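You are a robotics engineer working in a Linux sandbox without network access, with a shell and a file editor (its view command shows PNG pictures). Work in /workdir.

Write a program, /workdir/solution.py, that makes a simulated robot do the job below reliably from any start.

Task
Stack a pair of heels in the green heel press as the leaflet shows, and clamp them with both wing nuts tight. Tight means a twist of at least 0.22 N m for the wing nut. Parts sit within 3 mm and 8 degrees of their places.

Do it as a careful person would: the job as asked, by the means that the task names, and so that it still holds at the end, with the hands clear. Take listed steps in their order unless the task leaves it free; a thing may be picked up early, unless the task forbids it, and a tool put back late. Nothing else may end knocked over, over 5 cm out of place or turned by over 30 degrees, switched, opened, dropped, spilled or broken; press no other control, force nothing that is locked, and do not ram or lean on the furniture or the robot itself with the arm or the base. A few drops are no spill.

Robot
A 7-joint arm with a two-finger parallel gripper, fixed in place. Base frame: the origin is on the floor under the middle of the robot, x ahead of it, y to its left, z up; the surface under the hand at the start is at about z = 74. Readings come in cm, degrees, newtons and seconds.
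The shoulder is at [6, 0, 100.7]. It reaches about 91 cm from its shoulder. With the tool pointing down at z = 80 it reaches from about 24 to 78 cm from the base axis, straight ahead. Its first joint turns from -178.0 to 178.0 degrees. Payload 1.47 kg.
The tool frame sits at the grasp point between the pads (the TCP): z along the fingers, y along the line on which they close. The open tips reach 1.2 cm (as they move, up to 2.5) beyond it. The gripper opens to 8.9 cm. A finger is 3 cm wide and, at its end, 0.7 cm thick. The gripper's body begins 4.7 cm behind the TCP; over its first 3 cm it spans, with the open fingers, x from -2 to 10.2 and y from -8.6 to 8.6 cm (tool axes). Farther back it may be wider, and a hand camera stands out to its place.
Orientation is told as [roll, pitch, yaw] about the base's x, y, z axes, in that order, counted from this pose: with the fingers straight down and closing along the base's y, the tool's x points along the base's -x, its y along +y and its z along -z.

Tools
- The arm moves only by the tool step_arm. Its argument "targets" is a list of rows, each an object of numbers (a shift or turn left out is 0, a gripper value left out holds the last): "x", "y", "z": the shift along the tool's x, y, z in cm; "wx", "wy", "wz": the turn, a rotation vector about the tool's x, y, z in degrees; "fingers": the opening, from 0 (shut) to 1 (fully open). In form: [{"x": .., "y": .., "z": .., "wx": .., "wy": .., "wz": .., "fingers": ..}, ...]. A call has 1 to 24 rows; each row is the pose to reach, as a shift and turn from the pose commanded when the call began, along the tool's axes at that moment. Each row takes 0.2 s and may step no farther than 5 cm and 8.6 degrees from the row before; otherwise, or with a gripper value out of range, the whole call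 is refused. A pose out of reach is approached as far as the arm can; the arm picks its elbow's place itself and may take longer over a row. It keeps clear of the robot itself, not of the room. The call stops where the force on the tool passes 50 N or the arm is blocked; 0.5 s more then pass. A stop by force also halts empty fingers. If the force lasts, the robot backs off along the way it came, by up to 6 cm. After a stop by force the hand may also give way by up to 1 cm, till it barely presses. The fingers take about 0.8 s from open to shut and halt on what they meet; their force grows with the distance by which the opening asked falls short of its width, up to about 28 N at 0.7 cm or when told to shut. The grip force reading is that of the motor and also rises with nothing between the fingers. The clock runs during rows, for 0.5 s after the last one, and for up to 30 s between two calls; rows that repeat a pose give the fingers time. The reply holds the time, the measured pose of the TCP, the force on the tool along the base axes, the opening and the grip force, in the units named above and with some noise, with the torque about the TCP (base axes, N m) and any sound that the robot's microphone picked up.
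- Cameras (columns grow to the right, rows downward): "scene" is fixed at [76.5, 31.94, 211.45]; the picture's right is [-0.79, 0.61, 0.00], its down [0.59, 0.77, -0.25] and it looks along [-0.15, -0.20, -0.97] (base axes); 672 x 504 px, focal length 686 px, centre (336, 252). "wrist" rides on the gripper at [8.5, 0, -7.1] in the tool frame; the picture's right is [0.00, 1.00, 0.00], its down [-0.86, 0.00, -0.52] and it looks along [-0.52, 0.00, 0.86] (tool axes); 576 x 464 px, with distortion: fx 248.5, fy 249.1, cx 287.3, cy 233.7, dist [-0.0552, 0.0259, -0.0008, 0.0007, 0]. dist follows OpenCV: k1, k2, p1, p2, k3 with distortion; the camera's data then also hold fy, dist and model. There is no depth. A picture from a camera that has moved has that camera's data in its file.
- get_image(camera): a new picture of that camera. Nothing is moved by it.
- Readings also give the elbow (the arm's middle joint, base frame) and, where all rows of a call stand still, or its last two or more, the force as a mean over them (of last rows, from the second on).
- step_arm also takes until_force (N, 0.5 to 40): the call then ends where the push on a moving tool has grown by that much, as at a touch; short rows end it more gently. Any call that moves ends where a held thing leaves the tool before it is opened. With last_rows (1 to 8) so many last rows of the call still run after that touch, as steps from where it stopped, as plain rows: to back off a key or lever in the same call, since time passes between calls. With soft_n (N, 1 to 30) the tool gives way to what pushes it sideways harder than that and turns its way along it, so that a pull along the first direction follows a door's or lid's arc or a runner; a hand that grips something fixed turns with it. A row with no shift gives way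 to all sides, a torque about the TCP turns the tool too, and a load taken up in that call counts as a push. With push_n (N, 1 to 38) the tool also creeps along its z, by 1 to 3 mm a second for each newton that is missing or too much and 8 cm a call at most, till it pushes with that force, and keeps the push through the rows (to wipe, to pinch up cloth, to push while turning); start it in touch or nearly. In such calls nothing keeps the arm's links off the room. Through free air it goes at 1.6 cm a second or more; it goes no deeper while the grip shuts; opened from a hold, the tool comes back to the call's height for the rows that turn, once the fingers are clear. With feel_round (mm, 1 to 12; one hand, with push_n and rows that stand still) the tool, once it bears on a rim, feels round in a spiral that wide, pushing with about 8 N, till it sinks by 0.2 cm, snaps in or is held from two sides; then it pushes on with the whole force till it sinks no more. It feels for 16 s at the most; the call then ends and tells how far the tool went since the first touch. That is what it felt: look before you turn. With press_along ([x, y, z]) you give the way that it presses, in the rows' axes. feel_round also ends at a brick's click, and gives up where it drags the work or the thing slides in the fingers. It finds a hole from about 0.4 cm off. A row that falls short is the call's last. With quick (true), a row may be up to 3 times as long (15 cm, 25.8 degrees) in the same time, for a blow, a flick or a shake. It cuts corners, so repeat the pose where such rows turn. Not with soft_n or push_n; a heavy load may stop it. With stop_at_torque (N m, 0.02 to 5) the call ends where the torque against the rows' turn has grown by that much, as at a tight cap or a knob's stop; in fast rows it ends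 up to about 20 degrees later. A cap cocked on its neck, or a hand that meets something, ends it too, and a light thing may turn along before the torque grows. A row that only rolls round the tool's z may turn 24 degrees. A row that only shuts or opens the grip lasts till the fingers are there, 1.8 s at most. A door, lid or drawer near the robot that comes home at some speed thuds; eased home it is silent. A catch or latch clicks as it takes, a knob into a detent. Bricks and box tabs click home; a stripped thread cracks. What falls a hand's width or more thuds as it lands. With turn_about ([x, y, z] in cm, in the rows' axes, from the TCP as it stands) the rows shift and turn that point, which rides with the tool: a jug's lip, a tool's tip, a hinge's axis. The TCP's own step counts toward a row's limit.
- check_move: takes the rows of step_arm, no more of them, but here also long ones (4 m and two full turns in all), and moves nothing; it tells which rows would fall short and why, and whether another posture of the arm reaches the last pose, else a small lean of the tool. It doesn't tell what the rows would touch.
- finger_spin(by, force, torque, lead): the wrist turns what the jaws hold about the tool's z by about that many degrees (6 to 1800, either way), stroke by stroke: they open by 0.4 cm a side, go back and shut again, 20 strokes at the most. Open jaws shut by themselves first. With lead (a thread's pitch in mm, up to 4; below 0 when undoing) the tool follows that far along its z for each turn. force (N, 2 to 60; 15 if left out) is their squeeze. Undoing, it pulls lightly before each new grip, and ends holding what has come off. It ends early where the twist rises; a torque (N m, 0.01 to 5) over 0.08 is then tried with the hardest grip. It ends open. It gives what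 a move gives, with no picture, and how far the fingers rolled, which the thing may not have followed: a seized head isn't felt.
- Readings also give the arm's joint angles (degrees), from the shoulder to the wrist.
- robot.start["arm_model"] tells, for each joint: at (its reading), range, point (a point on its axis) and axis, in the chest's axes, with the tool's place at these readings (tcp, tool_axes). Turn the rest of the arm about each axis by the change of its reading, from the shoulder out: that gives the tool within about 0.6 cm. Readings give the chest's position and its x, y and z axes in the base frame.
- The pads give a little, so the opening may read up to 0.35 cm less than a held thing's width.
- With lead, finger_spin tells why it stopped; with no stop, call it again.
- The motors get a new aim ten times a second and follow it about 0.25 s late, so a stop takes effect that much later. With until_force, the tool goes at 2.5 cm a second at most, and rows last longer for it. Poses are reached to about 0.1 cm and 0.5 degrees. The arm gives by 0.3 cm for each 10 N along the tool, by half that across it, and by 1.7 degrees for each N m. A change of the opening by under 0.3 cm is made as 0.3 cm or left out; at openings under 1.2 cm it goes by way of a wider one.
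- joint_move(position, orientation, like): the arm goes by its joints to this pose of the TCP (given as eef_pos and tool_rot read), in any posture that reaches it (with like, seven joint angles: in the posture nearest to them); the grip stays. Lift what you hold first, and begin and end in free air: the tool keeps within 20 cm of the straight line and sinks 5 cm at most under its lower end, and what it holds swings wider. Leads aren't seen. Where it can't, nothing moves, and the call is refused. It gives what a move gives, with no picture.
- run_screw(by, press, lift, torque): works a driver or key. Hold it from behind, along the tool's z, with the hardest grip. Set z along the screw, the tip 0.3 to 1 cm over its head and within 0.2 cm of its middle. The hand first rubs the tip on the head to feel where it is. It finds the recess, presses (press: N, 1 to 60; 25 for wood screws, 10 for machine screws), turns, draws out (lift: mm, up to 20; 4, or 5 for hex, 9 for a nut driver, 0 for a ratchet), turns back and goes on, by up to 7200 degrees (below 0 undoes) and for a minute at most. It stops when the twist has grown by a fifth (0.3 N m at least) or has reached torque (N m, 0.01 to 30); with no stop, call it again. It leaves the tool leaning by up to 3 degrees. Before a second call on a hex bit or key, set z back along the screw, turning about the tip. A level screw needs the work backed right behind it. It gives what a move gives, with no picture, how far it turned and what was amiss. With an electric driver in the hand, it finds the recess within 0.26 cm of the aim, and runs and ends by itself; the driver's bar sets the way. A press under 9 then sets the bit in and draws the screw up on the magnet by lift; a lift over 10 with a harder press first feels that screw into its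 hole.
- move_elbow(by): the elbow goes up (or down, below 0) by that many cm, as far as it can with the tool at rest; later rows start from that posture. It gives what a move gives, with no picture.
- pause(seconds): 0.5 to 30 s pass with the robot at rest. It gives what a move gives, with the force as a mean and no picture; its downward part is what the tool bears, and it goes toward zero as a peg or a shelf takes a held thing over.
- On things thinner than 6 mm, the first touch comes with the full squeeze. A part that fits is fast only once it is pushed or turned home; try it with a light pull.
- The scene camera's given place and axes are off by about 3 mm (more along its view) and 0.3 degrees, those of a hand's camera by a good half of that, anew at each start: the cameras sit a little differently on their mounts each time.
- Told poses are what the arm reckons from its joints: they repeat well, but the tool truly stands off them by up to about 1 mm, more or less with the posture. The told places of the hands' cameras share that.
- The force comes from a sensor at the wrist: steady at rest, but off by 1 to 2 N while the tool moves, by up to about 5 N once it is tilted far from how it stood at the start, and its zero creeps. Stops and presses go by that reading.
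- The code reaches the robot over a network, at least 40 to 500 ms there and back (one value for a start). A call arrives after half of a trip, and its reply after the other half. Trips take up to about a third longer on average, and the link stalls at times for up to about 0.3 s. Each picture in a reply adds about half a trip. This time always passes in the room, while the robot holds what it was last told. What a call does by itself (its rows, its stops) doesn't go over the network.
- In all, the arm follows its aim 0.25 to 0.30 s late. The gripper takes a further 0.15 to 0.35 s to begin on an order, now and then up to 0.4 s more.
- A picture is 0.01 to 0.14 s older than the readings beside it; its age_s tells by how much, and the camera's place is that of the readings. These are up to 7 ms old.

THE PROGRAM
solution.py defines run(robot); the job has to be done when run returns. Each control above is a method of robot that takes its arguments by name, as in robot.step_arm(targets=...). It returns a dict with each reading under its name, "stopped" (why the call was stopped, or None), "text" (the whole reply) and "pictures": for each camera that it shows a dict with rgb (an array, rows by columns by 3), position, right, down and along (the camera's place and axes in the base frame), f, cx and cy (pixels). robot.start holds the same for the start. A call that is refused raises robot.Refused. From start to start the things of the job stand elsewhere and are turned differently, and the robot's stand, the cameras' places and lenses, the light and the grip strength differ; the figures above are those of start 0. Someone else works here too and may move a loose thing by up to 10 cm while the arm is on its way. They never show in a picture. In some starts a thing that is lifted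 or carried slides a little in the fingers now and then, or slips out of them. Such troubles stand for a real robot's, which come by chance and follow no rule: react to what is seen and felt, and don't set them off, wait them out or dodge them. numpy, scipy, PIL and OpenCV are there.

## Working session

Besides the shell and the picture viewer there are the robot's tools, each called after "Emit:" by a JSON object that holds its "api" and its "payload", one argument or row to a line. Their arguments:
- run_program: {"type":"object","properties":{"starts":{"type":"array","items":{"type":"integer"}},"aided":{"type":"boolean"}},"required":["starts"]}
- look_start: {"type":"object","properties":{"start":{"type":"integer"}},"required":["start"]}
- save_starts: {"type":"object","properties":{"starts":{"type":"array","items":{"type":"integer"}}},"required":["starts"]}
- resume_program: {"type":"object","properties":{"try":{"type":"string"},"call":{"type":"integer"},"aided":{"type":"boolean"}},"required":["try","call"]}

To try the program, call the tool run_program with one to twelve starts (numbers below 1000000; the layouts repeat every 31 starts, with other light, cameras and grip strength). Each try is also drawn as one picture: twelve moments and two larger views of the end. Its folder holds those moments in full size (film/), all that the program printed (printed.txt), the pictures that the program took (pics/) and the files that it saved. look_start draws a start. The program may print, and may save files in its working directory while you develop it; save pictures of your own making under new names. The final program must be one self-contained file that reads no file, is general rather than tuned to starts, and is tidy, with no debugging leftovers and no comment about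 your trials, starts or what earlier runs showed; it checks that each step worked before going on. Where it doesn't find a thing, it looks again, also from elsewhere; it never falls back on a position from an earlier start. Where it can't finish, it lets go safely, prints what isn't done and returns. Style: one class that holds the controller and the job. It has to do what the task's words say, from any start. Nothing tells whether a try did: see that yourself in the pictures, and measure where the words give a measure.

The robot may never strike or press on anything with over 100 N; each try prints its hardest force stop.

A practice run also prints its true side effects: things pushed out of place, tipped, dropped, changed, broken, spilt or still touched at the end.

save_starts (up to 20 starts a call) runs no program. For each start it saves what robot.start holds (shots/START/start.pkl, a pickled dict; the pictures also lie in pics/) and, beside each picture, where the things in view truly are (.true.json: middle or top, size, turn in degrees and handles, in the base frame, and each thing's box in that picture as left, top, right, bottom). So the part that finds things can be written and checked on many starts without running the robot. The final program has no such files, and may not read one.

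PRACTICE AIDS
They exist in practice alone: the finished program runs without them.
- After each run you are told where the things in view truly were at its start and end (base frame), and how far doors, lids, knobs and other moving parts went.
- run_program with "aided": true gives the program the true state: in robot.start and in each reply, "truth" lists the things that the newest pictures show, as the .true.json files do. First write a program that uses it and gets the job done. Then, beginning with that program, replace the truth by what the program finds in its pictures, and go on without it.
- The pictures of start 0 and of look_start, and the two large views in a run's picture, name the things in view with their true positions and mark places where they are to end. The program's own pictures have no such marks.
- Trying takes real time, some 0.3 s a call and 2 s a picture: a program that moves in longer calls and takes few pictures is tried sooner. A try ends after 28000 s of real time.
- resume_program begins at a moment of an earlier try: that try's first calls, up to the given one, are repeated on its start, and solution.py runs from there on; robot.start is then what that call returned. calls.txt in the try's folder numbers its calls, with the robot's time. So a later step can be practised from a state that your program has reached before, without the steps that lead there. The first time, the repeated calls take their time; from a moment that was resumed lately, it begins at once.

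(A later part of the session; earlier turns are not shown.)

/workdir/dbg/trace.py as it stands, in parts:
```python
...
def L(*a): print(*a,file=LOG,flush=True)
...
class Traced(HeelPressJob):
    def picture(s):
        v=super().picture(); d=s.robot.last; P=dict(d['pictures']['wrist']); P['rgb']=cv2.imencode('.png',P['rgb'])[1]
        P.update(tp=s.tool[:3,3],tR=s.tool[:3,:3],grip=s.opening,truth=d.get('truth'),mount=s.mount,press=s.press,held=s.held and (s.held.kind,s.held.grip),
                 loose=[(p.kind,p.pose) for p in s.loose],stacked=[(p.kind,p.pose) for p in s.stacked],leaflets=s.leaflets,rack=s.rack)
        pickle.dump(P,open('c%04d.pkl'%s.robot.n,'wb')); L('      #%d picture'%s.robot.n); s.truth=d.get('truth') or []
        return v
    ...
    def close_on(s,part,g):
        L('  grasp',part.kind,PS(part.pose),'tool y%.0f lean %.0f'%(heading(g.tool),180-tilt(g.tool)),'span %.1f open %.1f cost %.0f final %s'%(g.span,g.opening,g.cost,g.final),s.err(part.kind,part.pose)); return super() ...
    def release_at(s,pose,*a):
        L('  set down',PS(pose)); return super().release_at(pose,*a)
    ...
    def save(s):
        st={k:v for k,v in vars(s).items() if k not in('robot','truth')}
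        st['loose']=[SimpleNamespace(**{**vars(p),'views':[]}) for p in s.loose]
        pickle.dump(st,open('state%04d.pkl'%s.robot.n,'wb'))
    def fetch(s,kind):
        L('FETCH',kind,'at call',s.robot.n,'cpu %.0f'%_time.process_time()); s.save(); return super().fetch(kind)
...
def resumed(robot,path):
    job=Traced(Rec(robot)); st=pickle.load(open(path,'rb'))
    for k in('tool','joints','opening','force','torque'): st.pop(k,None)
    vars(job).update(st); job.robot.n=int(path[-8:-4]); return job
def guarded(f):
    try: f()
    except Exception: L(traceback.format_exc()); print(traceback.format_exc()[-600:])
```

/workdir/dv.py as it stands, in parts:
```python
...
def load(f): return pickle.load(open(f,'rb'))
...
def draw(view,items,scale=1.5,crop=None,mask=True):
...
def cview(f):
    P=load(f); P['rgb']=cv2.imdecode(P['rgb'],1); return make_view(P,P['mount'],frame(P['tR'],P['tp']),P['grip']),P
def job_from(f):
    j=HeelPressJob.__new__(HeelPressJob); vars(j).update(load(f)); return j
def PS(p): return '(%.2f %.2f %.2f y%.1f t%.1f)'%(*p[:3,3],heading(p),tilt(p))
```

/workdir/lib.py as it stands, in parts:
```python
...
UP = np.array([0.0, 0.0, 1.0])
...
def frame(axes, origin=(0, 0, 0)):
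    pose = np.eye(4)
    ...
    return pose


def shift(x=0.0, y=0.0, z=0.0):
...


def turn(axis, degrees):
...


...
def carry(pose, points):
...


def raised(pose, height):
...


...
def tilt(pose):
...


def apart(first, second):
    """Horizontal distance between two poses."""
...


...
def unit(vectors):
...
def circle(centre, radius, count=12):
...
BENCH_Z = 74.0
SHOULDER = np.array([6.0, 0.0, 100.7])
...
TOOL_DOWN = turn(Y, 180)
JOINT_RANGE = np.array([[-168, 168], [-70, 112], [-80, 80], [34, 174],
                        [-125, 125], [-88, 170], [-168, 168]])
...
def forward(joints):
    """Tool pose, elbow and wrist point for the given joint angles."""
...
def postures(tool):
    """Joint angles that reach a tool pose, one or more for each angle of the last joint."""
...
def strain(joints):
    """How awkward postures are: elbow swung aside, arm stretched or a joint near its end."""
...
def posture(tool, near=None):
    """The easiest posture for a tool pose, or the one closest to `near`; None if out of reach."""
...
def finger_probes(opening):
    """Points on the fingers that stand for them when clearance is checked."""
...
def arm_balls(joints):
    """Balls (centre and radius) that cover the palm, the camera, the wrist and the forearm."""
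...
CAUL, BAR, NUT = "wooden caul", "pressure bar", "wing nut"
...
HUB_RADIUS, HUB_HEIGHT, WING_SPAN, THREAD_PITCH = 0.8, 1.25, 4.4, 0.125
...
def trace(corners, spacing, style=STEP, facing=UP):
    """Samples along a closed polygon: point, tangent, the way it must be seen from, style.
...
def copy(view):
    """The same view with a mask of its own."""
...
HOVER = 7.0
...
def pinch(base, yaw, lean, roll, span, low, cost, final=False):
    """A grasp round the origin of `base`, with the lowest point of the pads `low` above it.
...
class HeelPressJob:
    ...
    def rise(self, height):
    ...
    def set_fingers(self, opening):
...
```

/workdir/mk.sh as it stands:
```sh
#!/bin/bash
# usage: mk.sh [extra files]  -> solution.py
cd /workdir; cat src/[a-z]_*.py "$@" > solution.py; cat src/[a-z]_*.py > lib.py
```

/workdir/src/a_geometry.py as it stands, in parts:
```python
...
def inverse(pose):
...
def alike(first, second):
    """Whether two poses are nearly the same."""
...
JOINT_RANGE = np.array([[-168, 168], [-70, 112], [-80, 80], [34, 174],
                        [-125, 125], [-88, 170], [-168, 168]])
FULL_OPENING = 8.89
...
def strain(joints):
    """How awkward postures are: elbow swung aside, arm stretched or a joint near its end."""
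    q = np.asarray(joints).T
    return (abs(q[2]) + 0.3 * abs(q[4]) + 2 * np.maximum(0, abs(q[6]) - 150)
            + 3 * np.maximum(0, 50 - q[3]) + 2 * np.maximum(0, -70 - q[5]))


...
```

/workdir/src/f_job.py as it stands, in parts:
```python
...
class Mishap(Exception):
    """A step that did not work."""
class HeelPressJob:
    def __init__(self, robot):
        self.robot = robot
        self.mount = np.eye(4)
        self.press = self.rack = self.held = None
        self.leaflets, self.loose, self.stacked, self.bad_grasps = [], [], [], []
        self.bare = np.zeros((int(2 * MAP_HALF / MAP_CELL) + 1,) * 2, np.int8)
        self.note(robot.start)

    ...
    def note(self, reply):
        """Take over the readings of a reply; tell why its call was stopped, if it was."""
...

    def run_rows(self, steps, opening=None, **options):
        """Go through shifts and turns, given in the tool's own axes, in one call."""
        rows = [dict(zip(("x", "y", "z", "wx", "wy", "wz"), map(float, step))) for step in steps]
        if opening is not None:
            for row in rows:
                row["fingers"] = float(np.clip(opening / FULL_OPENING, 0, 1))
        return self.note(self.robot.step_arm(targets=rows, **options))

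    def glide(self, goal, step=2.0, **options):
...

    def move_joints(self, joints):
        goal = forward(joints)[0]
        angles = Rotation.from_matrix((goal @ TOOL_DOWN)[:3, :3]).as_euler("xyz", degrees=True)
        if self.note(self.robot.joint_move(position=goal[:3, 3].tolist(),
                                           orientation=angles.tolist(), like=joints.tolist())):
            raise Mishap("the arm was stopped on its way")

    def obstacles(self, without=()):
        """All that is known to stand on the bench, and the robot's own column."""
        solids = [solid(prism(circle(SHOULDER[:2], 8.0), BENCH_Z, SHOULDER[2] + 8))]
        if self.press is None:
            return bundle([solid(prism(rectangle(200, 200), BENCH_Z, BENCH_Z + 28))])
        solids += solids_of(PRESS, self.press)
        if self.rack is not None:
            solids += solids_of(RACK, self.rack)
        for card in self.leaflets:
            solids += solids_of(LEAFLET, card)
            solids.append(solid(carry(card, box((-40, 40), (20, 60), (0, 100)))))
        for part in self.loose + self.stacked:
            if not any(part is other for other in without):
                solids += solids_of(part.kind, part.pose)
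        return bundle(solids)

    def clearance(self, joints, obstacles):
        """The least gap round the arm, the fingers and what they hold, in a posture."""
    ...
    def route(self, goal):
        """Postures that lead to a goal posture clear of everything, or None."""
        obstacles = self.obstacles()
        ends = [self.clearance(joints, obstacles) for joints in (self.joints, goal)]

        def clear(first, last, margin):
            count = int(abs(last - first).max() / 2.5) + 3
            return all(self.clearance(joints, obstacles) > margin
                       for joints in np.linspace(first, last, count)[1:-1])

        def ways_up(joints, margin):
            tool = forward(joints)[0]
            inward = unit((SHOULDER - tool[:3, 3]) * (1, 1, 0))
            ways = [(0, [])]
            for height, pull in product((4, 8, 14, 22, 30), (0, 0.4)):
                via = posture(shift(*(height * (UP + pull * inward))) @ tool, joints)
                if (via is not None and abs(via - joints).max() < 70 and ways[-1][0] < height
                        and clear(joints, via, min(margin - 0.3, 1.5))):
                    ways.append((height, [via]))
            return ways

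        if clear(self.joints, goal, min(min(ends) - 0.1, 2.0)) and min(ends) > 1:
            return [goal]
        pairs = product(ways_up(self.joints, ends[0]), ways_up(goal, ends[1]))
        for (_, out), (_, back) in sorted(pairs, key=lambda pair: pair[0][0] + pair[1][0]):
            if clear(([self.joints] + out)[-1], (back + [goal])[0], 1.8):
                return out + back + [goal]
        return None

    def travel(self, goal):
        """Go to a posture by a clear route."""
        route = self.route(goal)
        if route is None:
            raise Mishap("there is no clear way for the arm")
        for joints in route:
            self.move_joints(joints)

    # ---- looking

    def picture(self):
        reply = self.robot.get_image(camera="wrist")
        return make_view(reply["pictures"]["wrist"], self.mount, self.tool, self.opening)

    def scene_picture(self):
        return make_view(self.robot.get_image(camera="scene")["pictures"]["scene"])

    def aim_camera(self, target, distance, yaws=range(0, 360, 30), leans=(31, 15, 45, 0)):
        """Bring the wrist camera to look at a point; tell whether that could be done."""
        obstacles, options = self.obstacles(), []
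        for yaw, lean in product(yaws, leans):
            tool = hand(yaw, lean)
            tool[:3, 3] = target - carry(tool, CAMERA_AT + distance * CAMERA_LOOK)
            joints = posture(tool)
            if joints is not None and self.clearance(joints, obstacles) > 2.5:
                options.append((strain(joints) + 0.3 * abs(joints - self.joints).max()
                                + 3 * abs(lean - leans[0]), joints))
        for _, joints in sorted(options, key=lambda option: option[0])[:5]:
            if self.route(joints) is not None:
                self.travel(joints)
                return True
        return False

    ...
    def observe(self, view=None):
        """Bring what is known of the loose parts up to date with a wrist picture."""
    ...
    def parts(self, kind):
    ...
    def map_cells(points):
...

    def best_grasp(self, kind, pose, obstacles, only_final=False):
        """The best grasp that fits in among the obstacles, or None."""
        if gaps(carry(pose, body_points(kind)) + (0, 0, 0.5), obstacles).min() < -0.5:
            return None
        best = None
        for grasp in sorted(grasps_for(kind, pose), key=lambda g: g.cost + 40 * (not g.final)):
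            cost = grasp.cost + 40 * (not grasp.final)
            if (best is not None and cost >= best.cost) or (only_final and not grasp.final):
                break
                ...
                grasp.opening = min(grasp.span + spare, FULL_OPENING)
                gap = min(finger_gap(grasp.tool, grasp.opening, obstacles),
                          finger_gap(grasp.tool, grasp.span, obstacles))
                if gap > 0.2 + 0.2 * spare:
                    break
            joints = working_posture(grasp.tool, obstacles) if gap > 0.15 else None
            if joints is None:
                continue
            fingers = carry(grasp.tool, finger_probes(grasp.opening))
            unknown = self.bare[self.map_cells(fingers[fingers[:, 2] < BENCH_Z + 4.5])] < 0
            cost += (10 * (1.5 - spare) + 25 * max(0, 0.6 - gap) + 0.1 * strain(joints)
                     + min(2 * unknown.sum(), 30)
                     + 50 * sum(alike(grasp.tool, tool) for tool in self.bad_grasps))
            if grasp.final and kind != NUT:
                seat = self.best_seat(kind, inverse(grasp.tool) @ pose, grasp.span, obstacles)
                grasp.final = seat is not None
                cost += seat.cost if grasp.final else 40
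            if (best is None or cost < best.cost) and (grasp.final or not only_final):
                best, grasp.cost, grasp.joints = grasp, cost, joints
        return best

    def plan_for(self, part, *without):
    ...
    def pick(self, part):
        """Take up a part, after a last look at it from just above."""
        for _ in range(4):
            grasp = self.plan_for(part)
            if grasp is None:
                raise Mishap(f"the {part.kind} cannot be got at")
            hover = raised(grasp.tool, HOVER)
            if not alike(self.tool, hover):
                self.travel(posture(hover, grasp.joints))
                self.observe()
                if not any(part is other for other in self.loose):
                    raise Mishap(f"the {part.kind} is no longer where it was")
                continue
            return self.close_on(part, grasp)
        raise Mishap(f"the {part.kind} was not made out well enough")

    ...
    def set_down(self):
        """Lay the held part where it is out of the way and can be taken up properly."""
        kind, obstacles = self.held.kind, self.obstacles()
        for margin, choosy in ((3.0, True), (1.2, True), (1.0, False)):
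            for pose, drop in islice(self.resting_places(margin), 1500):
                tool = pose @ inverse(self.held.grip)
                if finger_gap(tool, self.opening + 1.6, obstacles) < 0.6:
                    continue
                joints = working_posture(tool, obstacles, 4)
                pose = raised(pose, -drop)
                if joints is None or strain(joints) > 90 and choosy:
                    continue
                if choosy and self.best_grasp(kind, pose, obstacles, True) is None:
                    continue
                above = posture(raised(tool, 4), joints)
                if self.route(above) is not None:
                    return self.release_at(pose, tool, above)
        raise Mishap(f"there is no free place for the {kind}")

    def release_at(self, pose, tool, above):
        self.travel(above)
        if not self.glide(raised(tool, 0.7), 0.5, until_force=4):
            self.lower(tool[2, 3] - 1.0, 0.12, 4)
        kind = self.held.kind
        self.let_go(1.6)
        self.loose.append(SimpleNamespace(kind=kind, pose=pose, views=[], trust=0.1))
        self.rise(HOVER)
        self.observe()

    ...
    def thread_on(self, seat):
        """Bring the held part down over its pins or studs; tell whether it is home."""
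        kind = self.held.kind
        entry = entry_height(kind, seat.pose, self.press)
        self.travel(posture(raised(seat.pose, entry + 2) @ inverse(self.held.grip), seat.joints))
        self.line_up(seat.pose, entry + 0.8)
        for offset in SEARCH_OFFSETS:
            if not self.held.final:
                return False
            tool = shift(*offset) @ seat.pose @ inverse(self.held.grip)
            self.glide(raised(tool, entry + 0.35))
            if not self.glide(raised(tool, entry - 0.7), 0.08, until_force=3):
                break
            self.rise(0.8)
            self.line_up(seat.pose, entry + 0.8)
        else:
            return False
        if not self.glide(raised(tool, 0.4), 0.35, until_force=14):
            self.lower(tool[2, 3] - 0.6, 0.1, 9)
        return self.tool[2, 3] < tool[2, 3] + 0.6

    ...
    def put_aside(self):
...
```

```bash
cd /workdir && python3 - <<'EOF'
import re
s=open('src/f_job.py').read()
a=s.index('    def move_joints(self, joints):'); b=s.index('    def obstacles(self')
s=s[:a]+'''    def move_joints(self, joints):
        """Go straight to a posture by the joints, in as many legs as the tool's swing needs."""
        path = np.array([forward(q)[0][:3, 3] for q in np.linspace(self.joints, joints, 9)])
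        swing = np.linalg.norm(path - np.linspace(path[0], path[-1], 9), axis=1).max()
        if swing > 15 or path[:, 2].min() < min(path[0, 2], path[-1, 2]) - 3.5:
            self.move_joints((self.joints + joints) / 2)
            return self.move_joints(joints)
        goal = forward(joints)[0]
        angles = Rotation.from_matrix((goal @ TOOL_DOWN)[:3, :3]).as_euler("xyz", degrees=True)
        if self.command(self.robot.joint_move, position=goal[:3, 3].tolist(),
                        orientation=angles.tolist(), like=joints.tolist()):
            raise Mishap("the arm was stopped on its way")

'''+s[b:]
s=s.replace('''        return self.note(self.robot.step_arm(targets=rows, **options))
''','''        return self.command(self.robot.step_arm, targets=rows, **options)
''')
s=s.replace('''    def run_rows(self''','''    def command(self, control, **arguments):
        try:
            return self.note(control(**arguments))
        except self.robot.Refused as refusal:
            raise Mishap(f"a move was refused ({refusal})") from None

    def run_rows(self''')
a=s.index('        pairs = product(ways_up('); b=s.index('    def travel(self')
s=s[:a]+'''        outs, backs = ways_up(self.joints, ends[0]), ways_up(goal, ends[1])
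        for (_, out), (_, back) in sorted(product(outs, backs), key=lambda p: p[0][0] + p[1][0]):
            if clear(([self.joints] + out)[-1], (back + [goal])[0], 1.8):
                return out + back + [goal]
        for spread in np.linspace(5, 45, 150):
            out, back = (ways[self.chance.integers(len(ways))][1] for ways in (outs, backs))
            first, last = ([self.joints] + out)[-1], (back + [goal])[0]
            via = (first + (last - first) * self.chance.random(7)
                   + self.chance.normal(0, spread, 7) * (1, 0.6, 0.3, 0.6, 0.3, 0.3, 0))
            via = via.clip(*JOINT_RANGE.T)
            if (self.clearance(via, obstacles) > 5
                    and clear(first, via, 1.8) and clear(via, last, 1.8)):
                return out + [via] + back + [goal]
        return None

'''+s[b:]
s=s.replace('''        self.mount = np.eye(4)
''','''        self.mount, self.chance = np.eye(4), np.random.default_rng(0)
''')
s=s.replace('''            fingers = carry(grasp.tool, finger_probes(grasp.opening))
            unknown = self.bare[self.map_cells(fingers[fingers[:, 2] < BENCH_Z + 4.5])] < 0
            cost += (10 * (1.5 - spare) + 25 * max(0, 0.6 - gap) + 0.1 * strain(joints)
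                     + min(2 * unknown.sum(), 30)
''','''            cost += (10 * (1.5 - spare) + 25 * max(0, 0.6 - gap) + 0.1 * strain(joints)
                     + self.risk(joints, grasp.opening)
''')
s=s.replace('''    def best_grasp(self''','''    def risk(self, joints, opening):
        """A cost for coming low over places where something unknown shows on the bench."""
        fingers = carry(forward(joints)[0], finger_probes(opening))
        balls = arm_balls(joints)
        balls = balls[balls[:, 2] - balls[:, 3] < BENCH_Z + 8]
        rims = balls[:, None, :2] + balls[:, None, 3:] * circle((0, 0), 0.7, 6)
        points = np.r_[fingers[fingers[:, 2] < BENCH_Z + 4.5, :2], rims.reshape(-1, 2)]
        return min(2 * (self.bare[self.map_cells(points)] < 0).sum(), 30)

    def best_grasp(self''')
open('src/f_job.py','w').write(s)
s=open('dbg/trace.py').read()
s=s.replace("vars(job).update(st); job","vars(job).update(st); job")
open('dbg/trace.py','w').write(s)
s=open('dv.py').read()
s=s.replace("vars(j).update(load(f)); return j","j.chance=np.random.default_rng(0); vars(j).update(load(f)); return j")
open('dv.py','w').write(s)
EOF
cat > dbg/e1.py <<'EOF'
def run(robot):
    job=resumed(robot,'/workdir/runs/011_start9/state0506.pkl')
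    def go():
        for i in range(4):
            job.fetch(NUT)
            g=job.held.grip
            if g[2,2]<-.98 and abs(g[0,0])>.9: break
            job.put_aside()
        job.picture(); job.save(); L('saved',job.robot.n)
    guarded(go)
EOF
./mk.sh dbg/trace.py dbg/e1.py; cat > t8.py <<'EOF'
from dv import *
j=job_from('runs/011_start9/state0506.pkl')
ob=j.obstacles()
for p in j.parts(NUT):
    g=j.plan_for(p); h=posture(raised(g.tool,HOVER),g.joints); t=time.time()
    print(g.cost,j.risk(g.joints,g.opening),np.array(j.route(h)),time.time()-t)
EOF
python3 t8.py; tail -3 runs/011_start9/calls.txt
```

```text
48.416718856073075 30 None 2.4905858039855957
53.73813401851216 0 [[ -0.1   63.78   2.11  48.74 -48.76  76.04 108.  ]] 0.09113073348999023
504 769.8 s step_arm
505 771.7 s step_arm
506 771.8 s get_image
```

```bash
cd /workdir && cat > t8.py <<'EOF'
from dv import *
j=job_from('runs/011_start9/state0506.pkl')
ob=j.obstacles()
im=cv2.cvtColor(((j.bare+1)*127).astype(np.uint8),cv2.COLOR_GRAY2BGR); im=cv2.resize(im,None,fx=2,fy=2,interpolation=cv2.INTER_NEAREST)
def px(p): return (int((p[0]+100)*4),int((p[1]+100)*4))
for p in j.parts(NUT):
    g=j.plan_for(p); h=posture(raised(g.tool,HOVER),g.joints); print(PS(g.tool),g.joints,h,j.clearance(h,ob))
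    for b in arm_balls(g.joints):
        if b[2]-b[3]<82: cv2.circle(im,px(b),int(b[3]*4),(0,0,255),1)
cv2.circle(im,px(SHOULDER),32,(255,0,0),2)
cv2.imwrite('v/a.png',im[::-1][150:650,250:800])
EOF
python3 t8.py
```

```text
(24.11 -22.26 76.63 y9.7 t120.0) [-103.37   45.23   -1.73  145.3  -108.13  -57.32  -12.  ] [-100.2    29.84   -3.73  149.42 -113.11  -62.02    0.  ] 4.237453137799164
(76.17 -15.07 76.88 y-91.0 t135.0) [  0.93  70.93  -1.04  46.76 -47.09  71.5  111.  ] [ -0.1   63.78   2.11  48.74 -48.76  76.04 108.  ] 5.604988045219017
```

View /workdir/v/a.png

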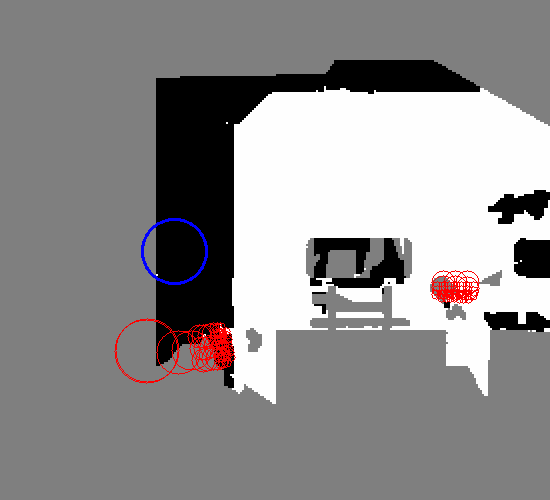

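```bash
cd /workdir && cat > t8.py <<'EOF'
from dv import *
j=job_from('runs/011_start9/state0506.pkl')
ob=j.obstacles()
p=j.parts(NUT)[0]; g=j.plan_for(p); h=posture(raised(g.tool,HOVER),g.joints)
a=posture(raised(j.tool,22),j.joints); b=posture(raised(forward(h)[0],22),h)
for via in ([-30,-10,10,130,-110,-60,45],[0,-10,10,130,-110,-60,45],[-100,-30,7,130,0,100,45],[-60,-30,7,130,-60,10,45]):
  print(via)
  for u,w in((a,via),(via,b)):
    print(' '.join('%.1f'%j.clearance(q,ob) for q in np.linspace(u,w,14)))
print(postures(raised(g.tool,HOVER))[::3])
EOF
python3 t8.py
```

```text
[-30, -10, 10, 130, -110, -60, 45]
13.6 13.7 13.7 13.8 13.9 14.0 13.3 12.5 11.8 11.0 10.2 9.5 8.7 8.0
8.0 7.6 7.3 7.0 6.7 6.4 5.0 3.3 1.9 0.9 0.3 0.0 0.4 3.8
[0, -10, 10, 130, -110, -60, 45]
13.6 13.7 13.7 13.8 13.9 14.0 13.3 12.5 11.8 11.0 10.2 9.5 8.7 8.0
8.0 7.6 7.3 7.0 6.7 6.4 6.1 5.8 5.0 2.8 1.2 0.3 0.1 3.8
[-100, -30, 7, 130, 0, 100, 45]
13.6 13.8 14.0 14.1 11.9 7.5 4.1 1.7 0.3 -0.4 -0.3 0.8 1.3 2.4
2.4 2.4 2.0 1.1 0.0 0.5 -0.5 -1.6 -5.9 -9.0 -7.7 -1.1 3.5 3.8
[-60, -30, 7, 130, -60, 10, 45]
13.6 13.8 14.0 14.1 14.2 11.8 8.3 5.3 2.8 0.9 -0.4 -1.3 -1.8 -1.8
-1.8 -2.5 -3.0 -3.1 -2.9 -2.3 -1.3 0.1 1.5 1.6 1.1 0.7 1.8 3.8
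[[ 163.75   65.09   79.57  169.59  -20.63   33.01  -93.  ]
 [ 162.58   71.97   75.81  168.6   -33.47   36.28  -84.  ]
 [ 160.56   80.87   72.49  167.22  -46.08   42.12  -75.  ]
 [ 156.77   93.76   69.26  165.5   -58.7    52.5   -66.  ]
 [-155.62  -16.27   65.76  163.16   75.25   79.6  -159.  ]
 [ -30.54  -15.01  -60.66  165.17   61.01   55.16 -150.  ]
 [ -17.71  -28.93  -75.99  166.93   48.33   43.56 -141.  ]
 [ -72.65   33.87  -29.58  150.81 -105.41  -75.02   -6.  ]
 [-110.94   30.17    6.62  148.75 -116.5   -57.55    3.  ]]
```

```bash
cd /workdir && python3 - <<'EOF'
s=open('src/a_geometry.py').read()
s=s.replace("[-125, 125], [-88, 170]","[-95, 95], [-60, 170]")
s=s.replace('''
            + 3 * np.maximum(0, 50 - q[3]) + 2 * np.maximum(0, -70 - q[5]))''','''
            + 3 * np.maximum(0, 50 - q[3]) + 2 * np.maximum(0, q[3] - 155))''')
open('src/a_geometry.py','w').write(s)
s=open('src/f_job.py').read()
s=s.replace('''        for _ in range(4):
            grasp = self.plan_for(part)''','''        for _ in range(7):
            grasp = self.plan_for(part)''')
s=s.replace('''            if not alike(self.tool, hover):
                self.travel(posture(hover, grasp.joints))
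                self.observe()
                if not any(part is other for other in self.loose):
                    raise Mishap(f"the {part.kind} is no longer where it was")
                continue
            return self.close_on(part, grasp)
''','''            if alike(self.tool, hover):
                return self.close_on(part, grasp)
            route = self.route(posture(hover, grasp.joints))
            if route is None:
                self.bad_grasps += [grasp.tool] * 2
                continue
            self.follow(route)
            self.observe()
            if not any(part is other for other in self.loose):
                raise Mishap(f"the {part.kind} is no longer where it was")
''')
a=s.index('    def travel(self'); b=s.index('    # ---- looking')
s=s[:a]+'''    def follow(self, route):
        if route is None:
            raise Mishap("there is no clear way for the arm")
        for joints in route:
            self.move_joints(joints)

'''+s[b:]
s=s.replace('''            if self.route(joints) is not None:
                self.travel(joints)
                return True''','''            route = self.route(joints)
            if route is not None:
                self.follow(route)
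                return True''')
s=s.replace('''                above = posture(raised(tool, 4), joints)
                if self.route(above) is not None:
                    return self.release_at(pose, tool, above)''','''                route = self.route(posture(raised(tool, 4), joints))
                if route is not None:
                    self.follow(route)
                    return self.release_at(pose, tool)''')
s=s.replace('''    def release_at(self, pose, tool, above):
        self.travel(above)
''','''    def release_at(self, pose, tool):
''')
s=s.replace("self.travel(posture(raised(seat.pose, entry + 2) @ inverse(self.held.grip), seat.joints))","""above = raised(seat.pose, entry + 2) @ inverse(self.held.grip)
        self.follow(self.route(posture(above, seat.joints)))""")
s=s.replace('''        obstacles = self.obstacles()
        ends = [''','''        if goal is None:
            return None
        obstacles = self.obstacles()
        ends = [''')
open('src/f_job.py','w').write(s)
EOF
grep -n "travel" src/*.py; ./mk.sh dbg/trace.py dbg/e1.py
```

```text
(no output)
```

Emit:
{"api": "resume_program", "payload": {
  "try": "011_start9",
  "call": 506,
  "aided": true
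}}

```text
start 9: the program ran to its end; ended at 829 s after 31 calls; force stops 0; side effects: hp nut0 is still touched; picture: runs/012_start9/film.png
truly, at the start (base frame, cm): dark lift middle [69.3, 3.5, 74.4], turned -120.0 degrees; dark lift middle [29.3, -2.2, 74.4], turned 169.0 degrees; pale lift middle [37.3, 19.0, 74.4], turned 39.0 degrees; pale lift middle [67.9, 15.9, 74.4], turned -147.0 degrees; oxblood lift middle [33.8, -14.3, 74.4], turned -22.0 degrees; oxblood lift middle [84.6, -5.0, 74.4], turned -9.0 degrees; tan lift middle [41.4, 9.6, 74.4], turned -174.0 degrees; tan lift middle [31.6, 7.6, 74.4], turned -10.0 degrees; rubber top piece middle [72.7, -9.3, 74.4], turned 40.0 degrees; rubber top piece middle [53.9, 19.5, 74.4], turned -68.0 degrees; wooden caul middle [52.0, -11.2, 75.8], turned 180.0 degrees; pressure bar middle [52.0, -17.3, 75.6], turned 180.0 degrees; wing nut middle [76.0, -15.1, 74.8], turned -1.0 degrees; wing nut middle [25.8, -21.8, 74.8], turned -80.0 degrees; leaflet middle [52.0, -29.6, 87.3], turned 180.0 degrees; bar rest middle [52.0, -14.0, 74.6], turned 180.0 degrees
truly, at the end (base frame, cm): dark lift middle [48.1, -2.0, 76.0], turned 180.0 degrees; dark lift middle [56.0, -1.9, 76.0], turned 180.0 degrees; pale lift middle [56.0, -1.8, 76.8], turned 180.0 degrees; oxblood lift middle [56.0, -1.7, 77.6], turned 180.0 degrees; tan lift middle [56.0, -1.5, 78.4], turned 180.0 degrees; tan lift middle [48.1, -1.5, 78.4], turned -180.0 degrees; rubber top piece middle [48.0, -1.4, 79.2], turned -179.0 degrees; rubber top piece middle [56.0, -1.5, 79.2], turned 180.0 degrees; wooden caul middle [52.1, -1.6, 80.2], turned -180.0 degrees; pressure bar middle [52.1, -1.5, 81.2], turned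 180.0 degrees; wing nut middle [74.3, -2.9, 79.7], turned 45.0 degrees; bar rest middle [52.0, -14.0, 74.6], turned 180.0 degrees; left toe half middle [90.9, -17.3, 76.2], turned -180.0 degrees; right toe half middle [90.9, 10.8, 76.2], turned 180.0 degrees; leaflet middle [52.0, -29.6, 87.3], turned 180.0 degrees; blue bunion pod middle [102.5, -13.5, 76.0], turned -180.0 degrees
^^^^^^^^^^^^^^^^^^^^^
  File "solution.py", line 1074, in glide
    stopped = self.run_rows(shares[:, None] * way, **options)
  File "solution.py", line 1066, in run_rows
    return self.command(self.robot.step_arm, targets=rows, **options)
           ~~~~~~~~~~~~^^^^^^^^^^^^^^^^^^^^^^^^^^^^^^^^^^^^^^^^^^^^^^
  File "solution.py", line 1056, in command
    return self.note(control(**arguments))
           ~~~~~~~~~^^^^^^^^^^^^^^^^^^^^^^
  File "solution.py", line 1051, in note
    raise Mishap(f"the {kind} slipped out of the fingers")
<run_path>.Mishap: the wing nut slipped out of the fingers
```

```bash
cd /workdir && cut -c1-250 runs/012_start9/log.txt | head -48
```

```text
FETCH wing nut at call 506 cpu 0
      #507 join   t775 [76.23, -15.03, 83.91] [-0.2, 45.1, 88.7] F[-0.3, 0.2, -0.3] T[-0.11, -0.03, 0.12] w3.28 
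      #508 picture
      #509 join   t779 [76.15, -15.11, 83.63] [0.0, 0.0, 178.9] F[-0.7, 0.0, -0.7] T[-0.01, -0.11, 0.0] w3.28 
      #510 picture
      #511 join   t782 [76.02, -15.66, 83.53] [0.1, 0.1, -91.6] F[-0.6, -0.6, -0.5] T[0.07, -0.1, 0.0] w3.28 
      #512 picture
      #513 join   t787 [76.05, -15.81, 83.81] [0.3, 15.1, 89.0] F[-0.7, -0.2, -0.5] T[-0.01, -0.09, 0.06] w3.28 
      #514 picture
  grasp wing nut (76.10 -13.92 74.80 y-0.9 t89.9) tool y-91 lean 15 span 4.4 open 5.9 cost 45 final False err [0.08 0.03 0.  ] yaw -1/-1.0 tilt 90/90
      #515 step (3, {'x': -1.14, 'y': -0.03, 'z': 3.32, 'wx': 0.33, 'wy': -0.1, 'wz': -0.1, 'fingers': 0.66})  t789 [76.03, -15.48, 80.31] [-0.2, 15.1, 88.9] F[-0.7, -0.3, -0.7] T[0.0, -0.08, 0.06] w5.89 
      #516 step (1, {'fingers': 0.66})  t790 [76.03, -15.49, 80.32] [-0.2, 15.1, 88.9] F[-0.7, -0.5, -0.7] T[0.02, -0.09, 0.06] w5.89 
      #517 step (10, {'x': -0.76, 'y': -0.03, 'z': 3.12, 'wx': -0.15, 'wy': -0.1, 'wz': -0.2}) {'until_force': 4} t792 [76.1, -15.59, 77.08] [-0.2, 15.1, 88.9] F[-0.4, -0.3, -0.2] T[0.01, -0.06, 0.06] w5.89 
      #518 step (11, {'x': -0.29, 'z': 1.07}) {'until_force': 4} t795 [76.11, -15.59, 76.47] [-0.1, 15.0, 88.9] F[-0.9, -0.3, 0.3] T[0.01, -0.07, 0.07] w5.89 stopped in row 10: the force on the tool changed by as much as was asked; the commanded pose
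      #519 step (2, {'x': 0.07, 'y': 0.04, 'z': -0.33, 'wx': -0.05, 'wz': -0.2})  t796 [76.08, -15.57, 76.78] [-0.1, 15.0, 89.4] F[-0.9, -0.4, -0.5] T[0.01, -0.13, 0.06] w5.89 
      #520 step (1, {'fingers': 0.0})  t798 [76.08, -15.54, 76.83] [-0.1, 14.6, 89.4] F[-0.7, 0.1, -0.5] T[-0.03, -0.09, 0.05] w4.36 
      #521 step (5, {'x': 1.13, 'z': -4.35})  t800 [76.07, -15.54, 81.24] [-0.1, 14.6, 89.4] F[-0.8, -0.1, -1.2] T[-0.04, -0.11, 0.07] w4.36 
      #522 picture
    grip wing nut [-2.08 -0.1   1.35] up [ 0.97 -0.    0.25] x [-0.01 -1.    0.02] shift 0.22 final False agree 0.86 err [ 0.19 -0.01  0.11] yaw -0/-1.0 tilt 90/90
      #523 join   t804 [72.0, -5.32, 80.86] [-1.0, 14.9, 44.6] F[-0.5, 0.0, -0.9] T[-0.03, -0.04, 0.04] w4.36 
  set down (73.28 -4.22 74.80 y-45.0 t90.0)
      #524 step (8, {'x': -0.86, 'y': 0.07, 'z': 3.22, 'wy': -0.23, 'wz': 0.05}) {'until_force': 4} t806 [72.0, -5.26, 77.48] [-1.0, 14.4, 44.5] F[-0.5, -0.2, -0.8] T[0.0, -0.04, 0.03] w4.36 
      #525 step (15, {'x': -0.41, 'y': 0.03, 'z': 1.6}) {'until_force': 4} t809 [72.03, -5.25, 76.81] [-1.0, 14.4, 44.5] F[-0.8, 0.1, -0.1] T[-0.04, -0.08, 0.05] w4.36 stopped in row 9: the force on the tool changed by as much as was asked; the comma
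      #526 step (1, {'fingers': 0.67})  t810 [72.02, -5.25, 76.81] [-1.0, 14.4, 44.5] F[-0.7, 0.1, -0.6] T[-0.05, -0.08, 0.05] w5.92 
      #527 step (6, {'x': 1.74, 'y': -0.12, 'z': -6.78})  t812 [71.98, -5.3, 83.81] [-1.0, 14.4, 44.5] F[-0.9, 0.1, -0.7] T[-0.05, -0.09, 0.05] w5.96 
      #528 picture
FETCH wing nut at call 528 cpu 4
      #529 join   t817 [72.07, -4.99, 83.51] [0.3, 0.0, -136.3] F[-0.6, -0.2, -0.5] T[0.02, -0.09, 0.01] w5.92 
      #530 picture
  grasp wing nut (73.17 -3.99 74.80 y-45.8 t90.1) tool y44 lean 0 span 4.2 open 5.7 cost 40 final False err [ 0.15 -0.09  0.  ] yaw -46/-46.0 tilt 90/90
      #531 step (3, {'x': -0.16, 'y': 0.03, 'z': 3.49, 'wx': 0.3, 'wz': -0.55, 'fingers': 0.64})  t819 [71.93, -5.2, 80.04] [-0.4, 0.0, -135.9] F[-1.0, -0.2, 0.0] T[0.01, -0.15, 0.01] w5.63 
      #532 step (1, {'fingers': 0.64})  t820 [71.93, -5.18, 80.03] [-0.4, 0.0, -135.9] F[-1.0, 0.0, -0.3] T[-0.02, -0.14, 0.01] w5.63 
      #533 step (10, {'x': 0.07, 'y': 0.03, 'z': 3.21, 'wx': -0.4, 'wz': -0.15}) {'until_force': 4} t822 [72.02, -5.09, 76.85] [0.3, 0.0, -135.9] F[-0.6, -0.2, -0.6] T[0.01, -0.09, 0.01] w5.63 
      #534 step (11, {'z': 1.15}) {'until_force': 4} t825 [72.01, -5.08, 76.19] [0.2, 0.0, -135.9] F[-0.4, -0.1, 0.0] T[0.04, 0.01, 0.02] w5.63 stopped in row 10: the force on the tool changed by as much as was asked; the commanded pose now lies on t
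      #535 step (2, {'x': -0.06, 'y': 0.03, 'z': -0.32, 'wx': 0.2, 'wz': -0.15})  t826 [71.95, -5.19, 76.48] [-0.1, -0.2, -135.6] F[-0.5, -0.3, -0.8] T[0.04, -0.07, 0.01] w5.63 
      #536 step (1, {'fingers': 0.0})  t828 [71.98, -5.23, 76.56] [-0.1, 0.0, -135.7] F[-0.1, -0.9, 2.0] T[-0.15, -0.18, -0.03] w2.20 stopped in row 1: the held thing left the tool; the commanded pose is now the measured one
      #537 step (4, {'z': -4.5})  t829 [71.95, -5.24, 81.02] [-0.1, 0.0, -135.7] F[-0.4, 0.0, -1.3] T[-0.03, -0.05, 0.0] w0.36 
MISHAP the wing nut slipped out of the fingers
Traceback (most recent call last):
  File "solution.py", line 1707, in guarded
    try: f()
         ~^^
  File "solution.py", line 1713, in go
    job.fetch(NUT)
    ~~~~~~~~~^^^^^
  File "solution.py", line 1690, in fetch
    L('FETCH',kind,'at call',s.robot.n,'cpu %.0f'%_time.process_time()); s.save(); return super().fetch(kind)
                                                                                          ~~~~~~~~~~~~~^^^^^^
```

```bash
cd /workdir && cat > t9.py <<'EOF'
import sys
from dv import *
run=sys.argv[1]; ims=[]
for n in sys.argv[2:]:
    v,P=cview(f'runs/{run}/c{int(n):04d}.pkl'); tool=frame(P['tR'],P['tp'])
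    items=list(P['loose'])+list(P['stacked'])
    if P['held']: items.append((P['held'][0],tool@P['held'][1])); c=(tool@P['held'][1])[:3,3]
    else:
        near=sorted(P['loose']+P['stacked'][-1:],key=lambda it:np.linalg.norm(it[1][:3,3]-carry(tool,(0,0,6))))
        c=near[0][1][:3,3]
    ims.append(draw(v,items,2.2,(c,90),False)); cv2.putText(ims[-1],n,(5,20),0,.6,(0,255,255),2)
while len(ims)%3: ims.append(ims[0]*0)
cv2.imwrite('v/a.png',np.vstack([np.hstack(ims[i:i+3]) for i in range(0,len(ims),3)]))
EOF
python3 t9.py 012_start9 514 522 530
```

```text
(no output)
```

View /workdir/v/a.png

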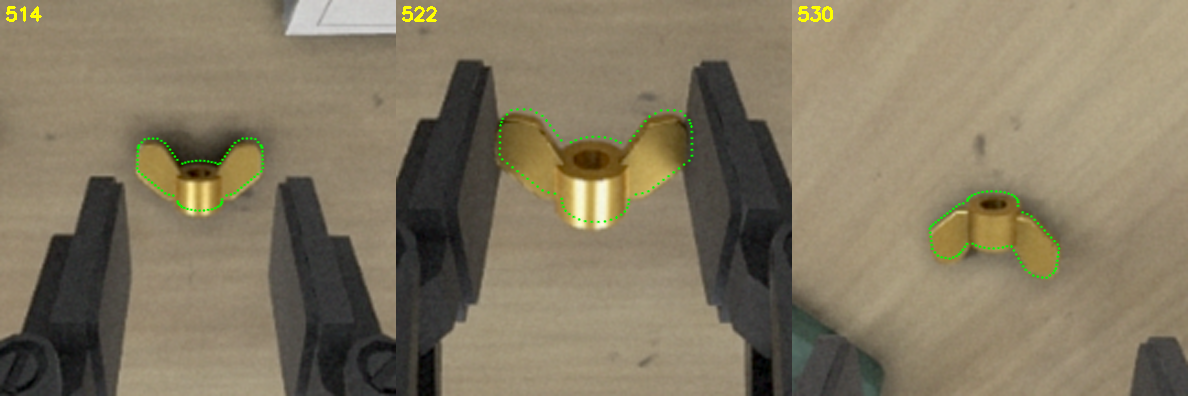

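```bash
cd /workdir && cat > dbg/e2.py <<'EOF'
def run(robot):
    job=resumed(robot,'/workdir/runs/012_start9/state0528.pkl')
    def nut(): return min(job.parts(NUT),key=lambda p:apart(p.pose,job.tool))
    def go():
        spot=np.array([52,16,0.])
        for k,(yaw,lean,share,low) in enumerate([(180,0,.5,.05),(0,60,0,.05),(0,60,.5,.05),(0,0,0,.0),(180,0,0,.05),(0,60,0,.08),(0,30,.5,.05),(0,60,.5,.05)]):
          try:
            for look in range(2):
                p=nut(); pose=p.pose
                if tilt(pose)<45: L('upright'); return
                to_foot = turn(Z, np.degrees(np.arctan2(-pose[1, 2], -pose[0, 2])))
                under = frame(to_foot[:3, :3], pose[:3, 3] - (0, 0, HUB_RADIUS)); tips=under@shift(-1.65)
                span = WING_SPAN * np.linalg.norm(pose[:2, 0])
                g=pinch(tips,yaw,lean,0,span,low,0)
                w=pose[:3,0]*np.sign(pose[:3,0]@g.tool[:3,1]); roll=np.degrees(np.arcsin(w[2]))
                ax=np.cross(g.tool[:3,1],UP); R=frame(Rotation.from_rotvec(ax*roll*share,degrees=True).as_matrix())
                c=shift(*(tips[:3,3]+(0,0,.8))); g.tool=c@R@inverse(c)@g.tool
                g.tool=raised(g.tool,BENCH_Z+low-carry(g.tool,finger_probes(span))[:,2].min())
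                g.opening=span+1.5
                if look==0:
                    job.follow(job.route(posture(raised(g.tool,HOVER)))); job.observe()
            L('TRY',yaw,lean,share,low,'roll %.0f'%roll)
            job.close_on(p,g); L('RES',job.opening)
            held=job.held
            # put down at a handy place, foot pointing outward, slightly rolled
            rest=shift(50,17,BENCH_Z)@turn(Z,-60+90*0)@shift(0,1.1,HUB_RADIUS)@turn(X,90)
            opts=[]
            for a in range(0,360,30):
              for r in(-17,17):
                for f in(0,180):
                  rest=shift(50,17,BENCH_Z)@turn(Z,a)@shift(0,1.1,HUB_RADIUS)@turn(X,90)@turn(Z,r+f); t=rest@inverse(held.grip)
                  foot=-rest[:3,2]
                  if t[2,2]<-.4 and foot@unit(np.array([44,17,0.]))>.8: opts.append((abs(t[2,1]),rest,t))
            _,rest,t=min(opts,key=lambda o:o[0])
            R=rest.copy(); t0=t.copy()
            # keep the fingers level
            n=np.cross(t[:3,1],UP); a=-np.degrees(np.arcsin(t[2,1])); c=shift(*rest[:3,3]); t=c@frame(Rotation.from_rotvec(unit(n)*a,degrees=True).as_matrix())@inverse(c)@t
            t=raised(t,max(0,BENCH_Z+.1-carry(t,finger_probes(job.opening))[:,2].min()))
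            job.follow(job.route(posture(raised(t,4)))); job.release_at(rest,t)
          except Mishap:
            job.held=None; job.set_fingers(6); job.rise(6); job.observe()
    guarded(go)
EOF
./mk.sh dbg/trace.py dbg/e2.py
```

```text
(no output)
```

Emit:
{"api": "resume_program", "payload": {
  "try": "012_start9",
  "call": 528,
  "aided": true
}}

```text
start 9: the program ran to its end; ended at 1008 s after 125 calls; force stops 0; side effects: none; picture: runs/013_start9/film.png
truly, at the start (base frame, cm): dark lift middle [69.3, 3.5, 74.4], turned -120.0 degrees; dark lift middle [29.3, -2.2, 74.4], turned 169.0 degrees; pale lift middle [37.3, 19.0, 74.4], turned 39.0 degrees; pale lift middle [67.9, 15.9, 74.4], turned -147.0 degrees; oxblood lift middle [33.8, -14.3, 74.4], turned -22.0 degrees; oxblood lift middle [84.6, -5.0, 74.4], turned -9.0 degrees; tan lift middle [41.4, 9.6, 74.4], turned -174.0 degrees; tan lift middle [31.6, 7.6, 74.4], turned -10.0 degrees; rubber top piece middle [72.7, -9.3, 74.4], turned 40.0 degrees; rubber top piece middle [53.9, 19.5, 74.4], turned -68.0 degrees; wooden caul middle [52.0, -11.2, 75.8], turned 180.0 degrees; pressure bar middle [52.0, -17.3, 75.6], turned 180.0 degrees; wing nut middle [76.0, -15.1, 74.8], turned -1.0 degrees; wing nut middle [25.8, -21.8, 74.8], turned -80.0 degrees; leaflet middle [52.0, -29.6, 87.3], turned 180.0 degrees; bar rest middle [52.0, -14.0, 74.6], turned 180.0 degrees
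truly, at the end (base frame, cm): dark lift middle [48.1, -2.0, 76.0], turned 180.0 degrees; dark lift middle [56.0, -1.9, 76.0], turned 180.0 degrees; pale lift middle [56.0, -1.8, 76.8], turned 180.0 degrees; pale lift middle [48.1, -1.9, 76.8], turned -180.0 degrees; oxblood lift middle [56.0, -1.7, 77.6], turned 180.0 degrees; oxblood lift middle [48.1, -1.7, 77.6], turned -180.0 degrees; tan lift middle [56.0, -1.5, 78.4], turned 180.0 degrees; tan lift middle [48.1, -1.5, 78.4], turned -180.0 degrees; rubber top piece middle [48.0, -1.4, 79.2], turned -179.0 degrees; rubber top piece middle [56.0, -1.5, 79.2], turned 180.0 degrees; wooden caul middle [52.1, -1.6, 80.2], turned -180.0 degrees; pressure bar middle [52.1, -1.5, 81.2], turned 180.0 degrees; wing nut middle [50.3, 15.5, 74.8], turned -80.0 degrees; wing nut middle [25.8, -21.8, 74.8], turned -80.0 degrees; bar rest middle [52.0, -14.0, 74.6], turned 180.0 degrees; right toe half middle [90.9, 10.8, 76.2], turned 180.0 degrees
```

```bash
cd /workdir && grep -E "TRY|RES|MISHAP|  grip|grasp|fingers': 0.0|upright|Error" runs/013_start9/log.txt | cut -c1-200
```

```text
TRY 180 0 0.5 0.05 roll -19
  grasp wing nut (73.25 -3.93 74.80 y-46.7 t90.0) tool y-137 lean 9 span 4.2 open 5.7 cost 0 final False err [ 0.22 -0.02 -0.  ] yaw -47/-46.0 tilt 90/90
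      #536 step (1, {'fingers': 0.0})  t825 [72.08, -4.88, 77.55] [-9.4, -0.5, 43.1] F[-0.4, -1.0, 6.0] T[0.06, 0.06, 0.05] w2.92 
    grip wing nut [-0.77  0.44  1.57] up [ 0.96 -0.03  0.27] x [ 0.02 -0.99 -0.16] shift 1.27 final False agree 0.46 err [-0.36 -0.54  0.68] yaw -48/-46.0 tilt 105/89
RES 2.92
TRY 0 60 0 0.05 roll -15
  grasp wing nut (51.02 16.95 74.80 y-91.8 t90.1) tool y-2 lean 60 span 4.3 open 5.8 cost 15 final False err [ 0.17 -0.01 -0.  ] yaw -92/-94.0 tilt 90/120
      #556 step (1, {'fingers': 0.0})  t860 [48.01, 17.01, 76.58] [0.1, 59.9, 178.3] F[-0.1, 0.4, -0.7] T[-0.09, -0.15, -0.04] w4.36 
    grip wing nut [0.01 0.03 3.48] up [-0.49  0.01 -0.87] x [-0.19  0.97  0.12] shift 0.17 final False agree 0.69 err [ 0.09 -0.08  0.08] yaw -91/-94.0 tilt 90/120
RES 4.36
TRY 0 60 0.5 0.05 roll -18
  grasp wing nut (51.16 17.05 74.80 y-90.1 t90.0) tool y-16 lean 60 span 4.2 open 5.7 cost 15 final False err [ 0.11 -0.05 -0.  ] yaw -90/-93.0 tilt 90/120
      #572 step (1, {'fingers': 0.0})  t883 [48.12, 16.77, 77.06] [-18.3, 58.6, 164.2] F[-0.7, -0.3, -0.4] T[-0.06, -0.17, 0.0] w0.00 
MISHAP the fingers missed the wing nut
TRY 0 0 0 0.0 roll 3
  grasp wing nut (52.26 18.52 74.80 y-100.9 t90.5) tool y-11 lean 0 span 4.4 open 5.9 cost 0 final False err [ 0.13  0.04 -0.01] yaw -101/-101.0 tilt 91/120
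      #587 step (1, {'fingers': 0.0})  t904 [50.57, 18.86, 76.41] [0.0, 0.1, 169.2] F[-0.6, 0.1, -0.6] T[-0.03, -0.09, 0.0] w4.36 
    grip wing nut [1.99 0.02 0.61] up [-0.88  0.02  0.48] x [ 0.    1.   -0.03] shift 1.30 final False agree 0.83 err [ 0.41 -0.06  0.49] yaw -101/-101.0 tilt 119/119
RES 4.36
TRY 180 0 0 0.05 roll 20
  grasp wing nut (50.52 16.73 74.80 y-90.5 t90.0) tool y179 lean 0 span 4.1 open 5.6 cost 0 final False err [ 0.17 -0.06 -0.  ] yaw -91/-91.0 tilt 90/90
      #603 step (1, {'fingers': 0.0})  t932 [49.17, 16.99, 77.34] [-0.1, -0.9, -0.4] F[-0.1, 2.0, 11.9] T[-0.21, -0.08, 0.02] w2.84 
    grip wing nut [-2.19 -0.19  2.81] up [ 0.97 -0.04 -0.25] x [ 0.04 -0.94  0.34] shift 1.37 final False agree 0.47 err [ 0.86  0.24 -0.33] yaw -93/-87.0 tilt 76/90
RES 2.72
MISHAP the wing nut slipped out of the fingers
TRY 0 60 0 0.08 roll -14
  grasp wing nut (51.11 17.00 74.80 y30.7 t90.0) tool y121 lean 60 span 4.3 open 5.8 cost 15 final False err [ 0.1   0.01 -0.  ] yaw 31/-151.0 tilt 90/120
      #617 step (1, {'fingers': 0.0})  t952 [52.66, 14.36, 76.47] [-0.1, 59.9, -59.5] F[-0.1, -1.0, 4.4] T[0.05, 0.05, -0.15] w4.32 
    grip wing nut [0.04 0.02 3.51] up [-0.52  0.01 -0.85] x [-0.18  0.98  0.12] shift 0.20 final False agree 0.71 err [ 0.1  -0.02 -0.01] yaw 31/-151.0 tilt 91/120
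RES 4.32
MISHAP a move was refused (it found no way there; nothing moved)
TRY 0 30 0.5 0.05 roll 17
  grasp wing nut (58.30 25.65 74.80 y176.8 t90.0) tool y-88 lean 31 span 4.2 open 5.7 cost 8 final False err [ 0.16 -0.   -0.  ] yaw 177/179.0 tilt 90/120
      #633 step (1, {'fingers': 0.0})  t977 [58.69, 27.41, 77.37] [10.1, 29.8, 92.1] F[0.0, -0.5, -0.5] T[-0.09, 0.03, 0.08] w2.84 
    grip wing nut [0.79 0.53 2.37] up [-0.97  0.08 -0.21] x [ 0.12  0.98 -0.14] shift 1.17 final False agree 0.65 err [ 0.27 -0.1   0.77] yaw 179/-178.0 tilt 107/117
RES 2.84
TRY 0 60 0.5 0.05 roll 8
  grasp wing nut (51.01 16.71 74.80 y-98.1 t90.6) tool y-1 lean 60 span 4.4 open 5.9 cost 15 final False err [ 0.17  0.07 -0.01] yaw -98/-96.0 tilt 91/90
      #649 step (1, {'fingers': 0.0})  t1002 [48.13, 17.22, 76.79] [8.2, 59.6, 179.1] F[-0.7, -0.1, -0.6] T[-0.1, -0.18, 0.03] w1.44 stopped in row 1: the held thing left the tool; the commanded pose 
MISHAP the fingers missed the wing nut
```

```bash
cd /workdir && sed -n '/TRY 180 0 0 0.05/,/RES/p' runs/013_start9/log.txt | cut -c1-220; grep picture runs/013_start9/log.txt | tr -d '\n' | sed 's/ *picture *//g'; python3 t9.py 013_start9 530 538 550 558 581 589 597 605 611
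```

```text
TRY 180 0 0 0.05 roll 20
  grasp wing nut (50.52 16.73 74.80 y-90.5 t90.0) tool y179 lean 0 span 4.1 open 5.6 cost 0 final False err [ 0.17 -0.06 -0.  ] yaw -91/-91.0 tilt 90/90
      #598 step (3, {'x': -0.04, 'y': -0.04, 'z': 3.47, 'wx': -0.1, 'wz': -0.77, 'fingers': 0.63})  t923 [48.81, 16.77, 79.98] [0.3, -0.1, -0.3] F[-0.4, -0.3, -0.6] T[0.03, -0.04, 0.01] w5.63 
      #599 step (1, {'fingers': 0.63})  t924 [48.82, 16.77, 80.01] [0.3, -0.2, -0.3] F[-0.4, -0.1, -0.8] T[0.01, -0.05, 0.01] w5.63 
      #600 step (10, {'x': -0.04, 'y': -0.04, 'z': 3.22, 'wx': 0.3, 'wy': 0.2, 'wz': 0.23}) {'until_force': 4} t926 [48.89, 16.66, 76.74] [-0.2, 0.3, -0.8] F[-0.5, 0.1, -0.6] T[-0.03, -0.07, 0.02] w5.63 
      #601 step (10, {'z': 1.04}) {'until_force': 4} t929 [48.94, 16.7, 76.19] [-0.2, 0.3, -0.8] F[-0.5, -0.2, -0.7] T[0.02, -0.07, 0.01] w5.63 stopped in row 8: the force on the tool changed by as much as was asked; the
      #602 step (2, {'x': 0.07, 'y': 0.05, 'z': -0.29, 'wx': -0.2, 'wy': -0.3, 'wz': -0.27})  t930 [48.81, 16.82, 76.46] [-0.1, -0.2, -0.2] F[-0.5, 0.2, -1.2] T[-0.03, -0.07, 0.01] w5.63 
      #603 step (1, {'fingers': 0.0})  t932 [49.17, 16.99, 77.34] [-0.1, -0.9, -0.4] F[-0.1, 2.0, 11.9] T[-0.21, -0.08, 0.02] w2.84 
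      #604 step (5, {'x': -0.07, 'z': -4.5})  t934 [48.88, 16.79, 80.99] [0.1, -0.2, -0.6] F[-0.6, -0.2, -1.4] T[0.02, -0.08, 0.01] w2.72 
      #605 picture
    grip wing nut [-2.19 -0.19  2.81] up [ 0.97 -0.04 -0.25] x [ 0.04 -0.94  0.34] shift 1.37 final False agree 0.47 err [ 0.86  0.24 -0.33] yaw -93/-87.0 tilt 76/90
RES 2.72
      #530#538#545#550#558#564#566#576#581#589#595#597#605#609#611#619#625#627#635#640#643#653
```

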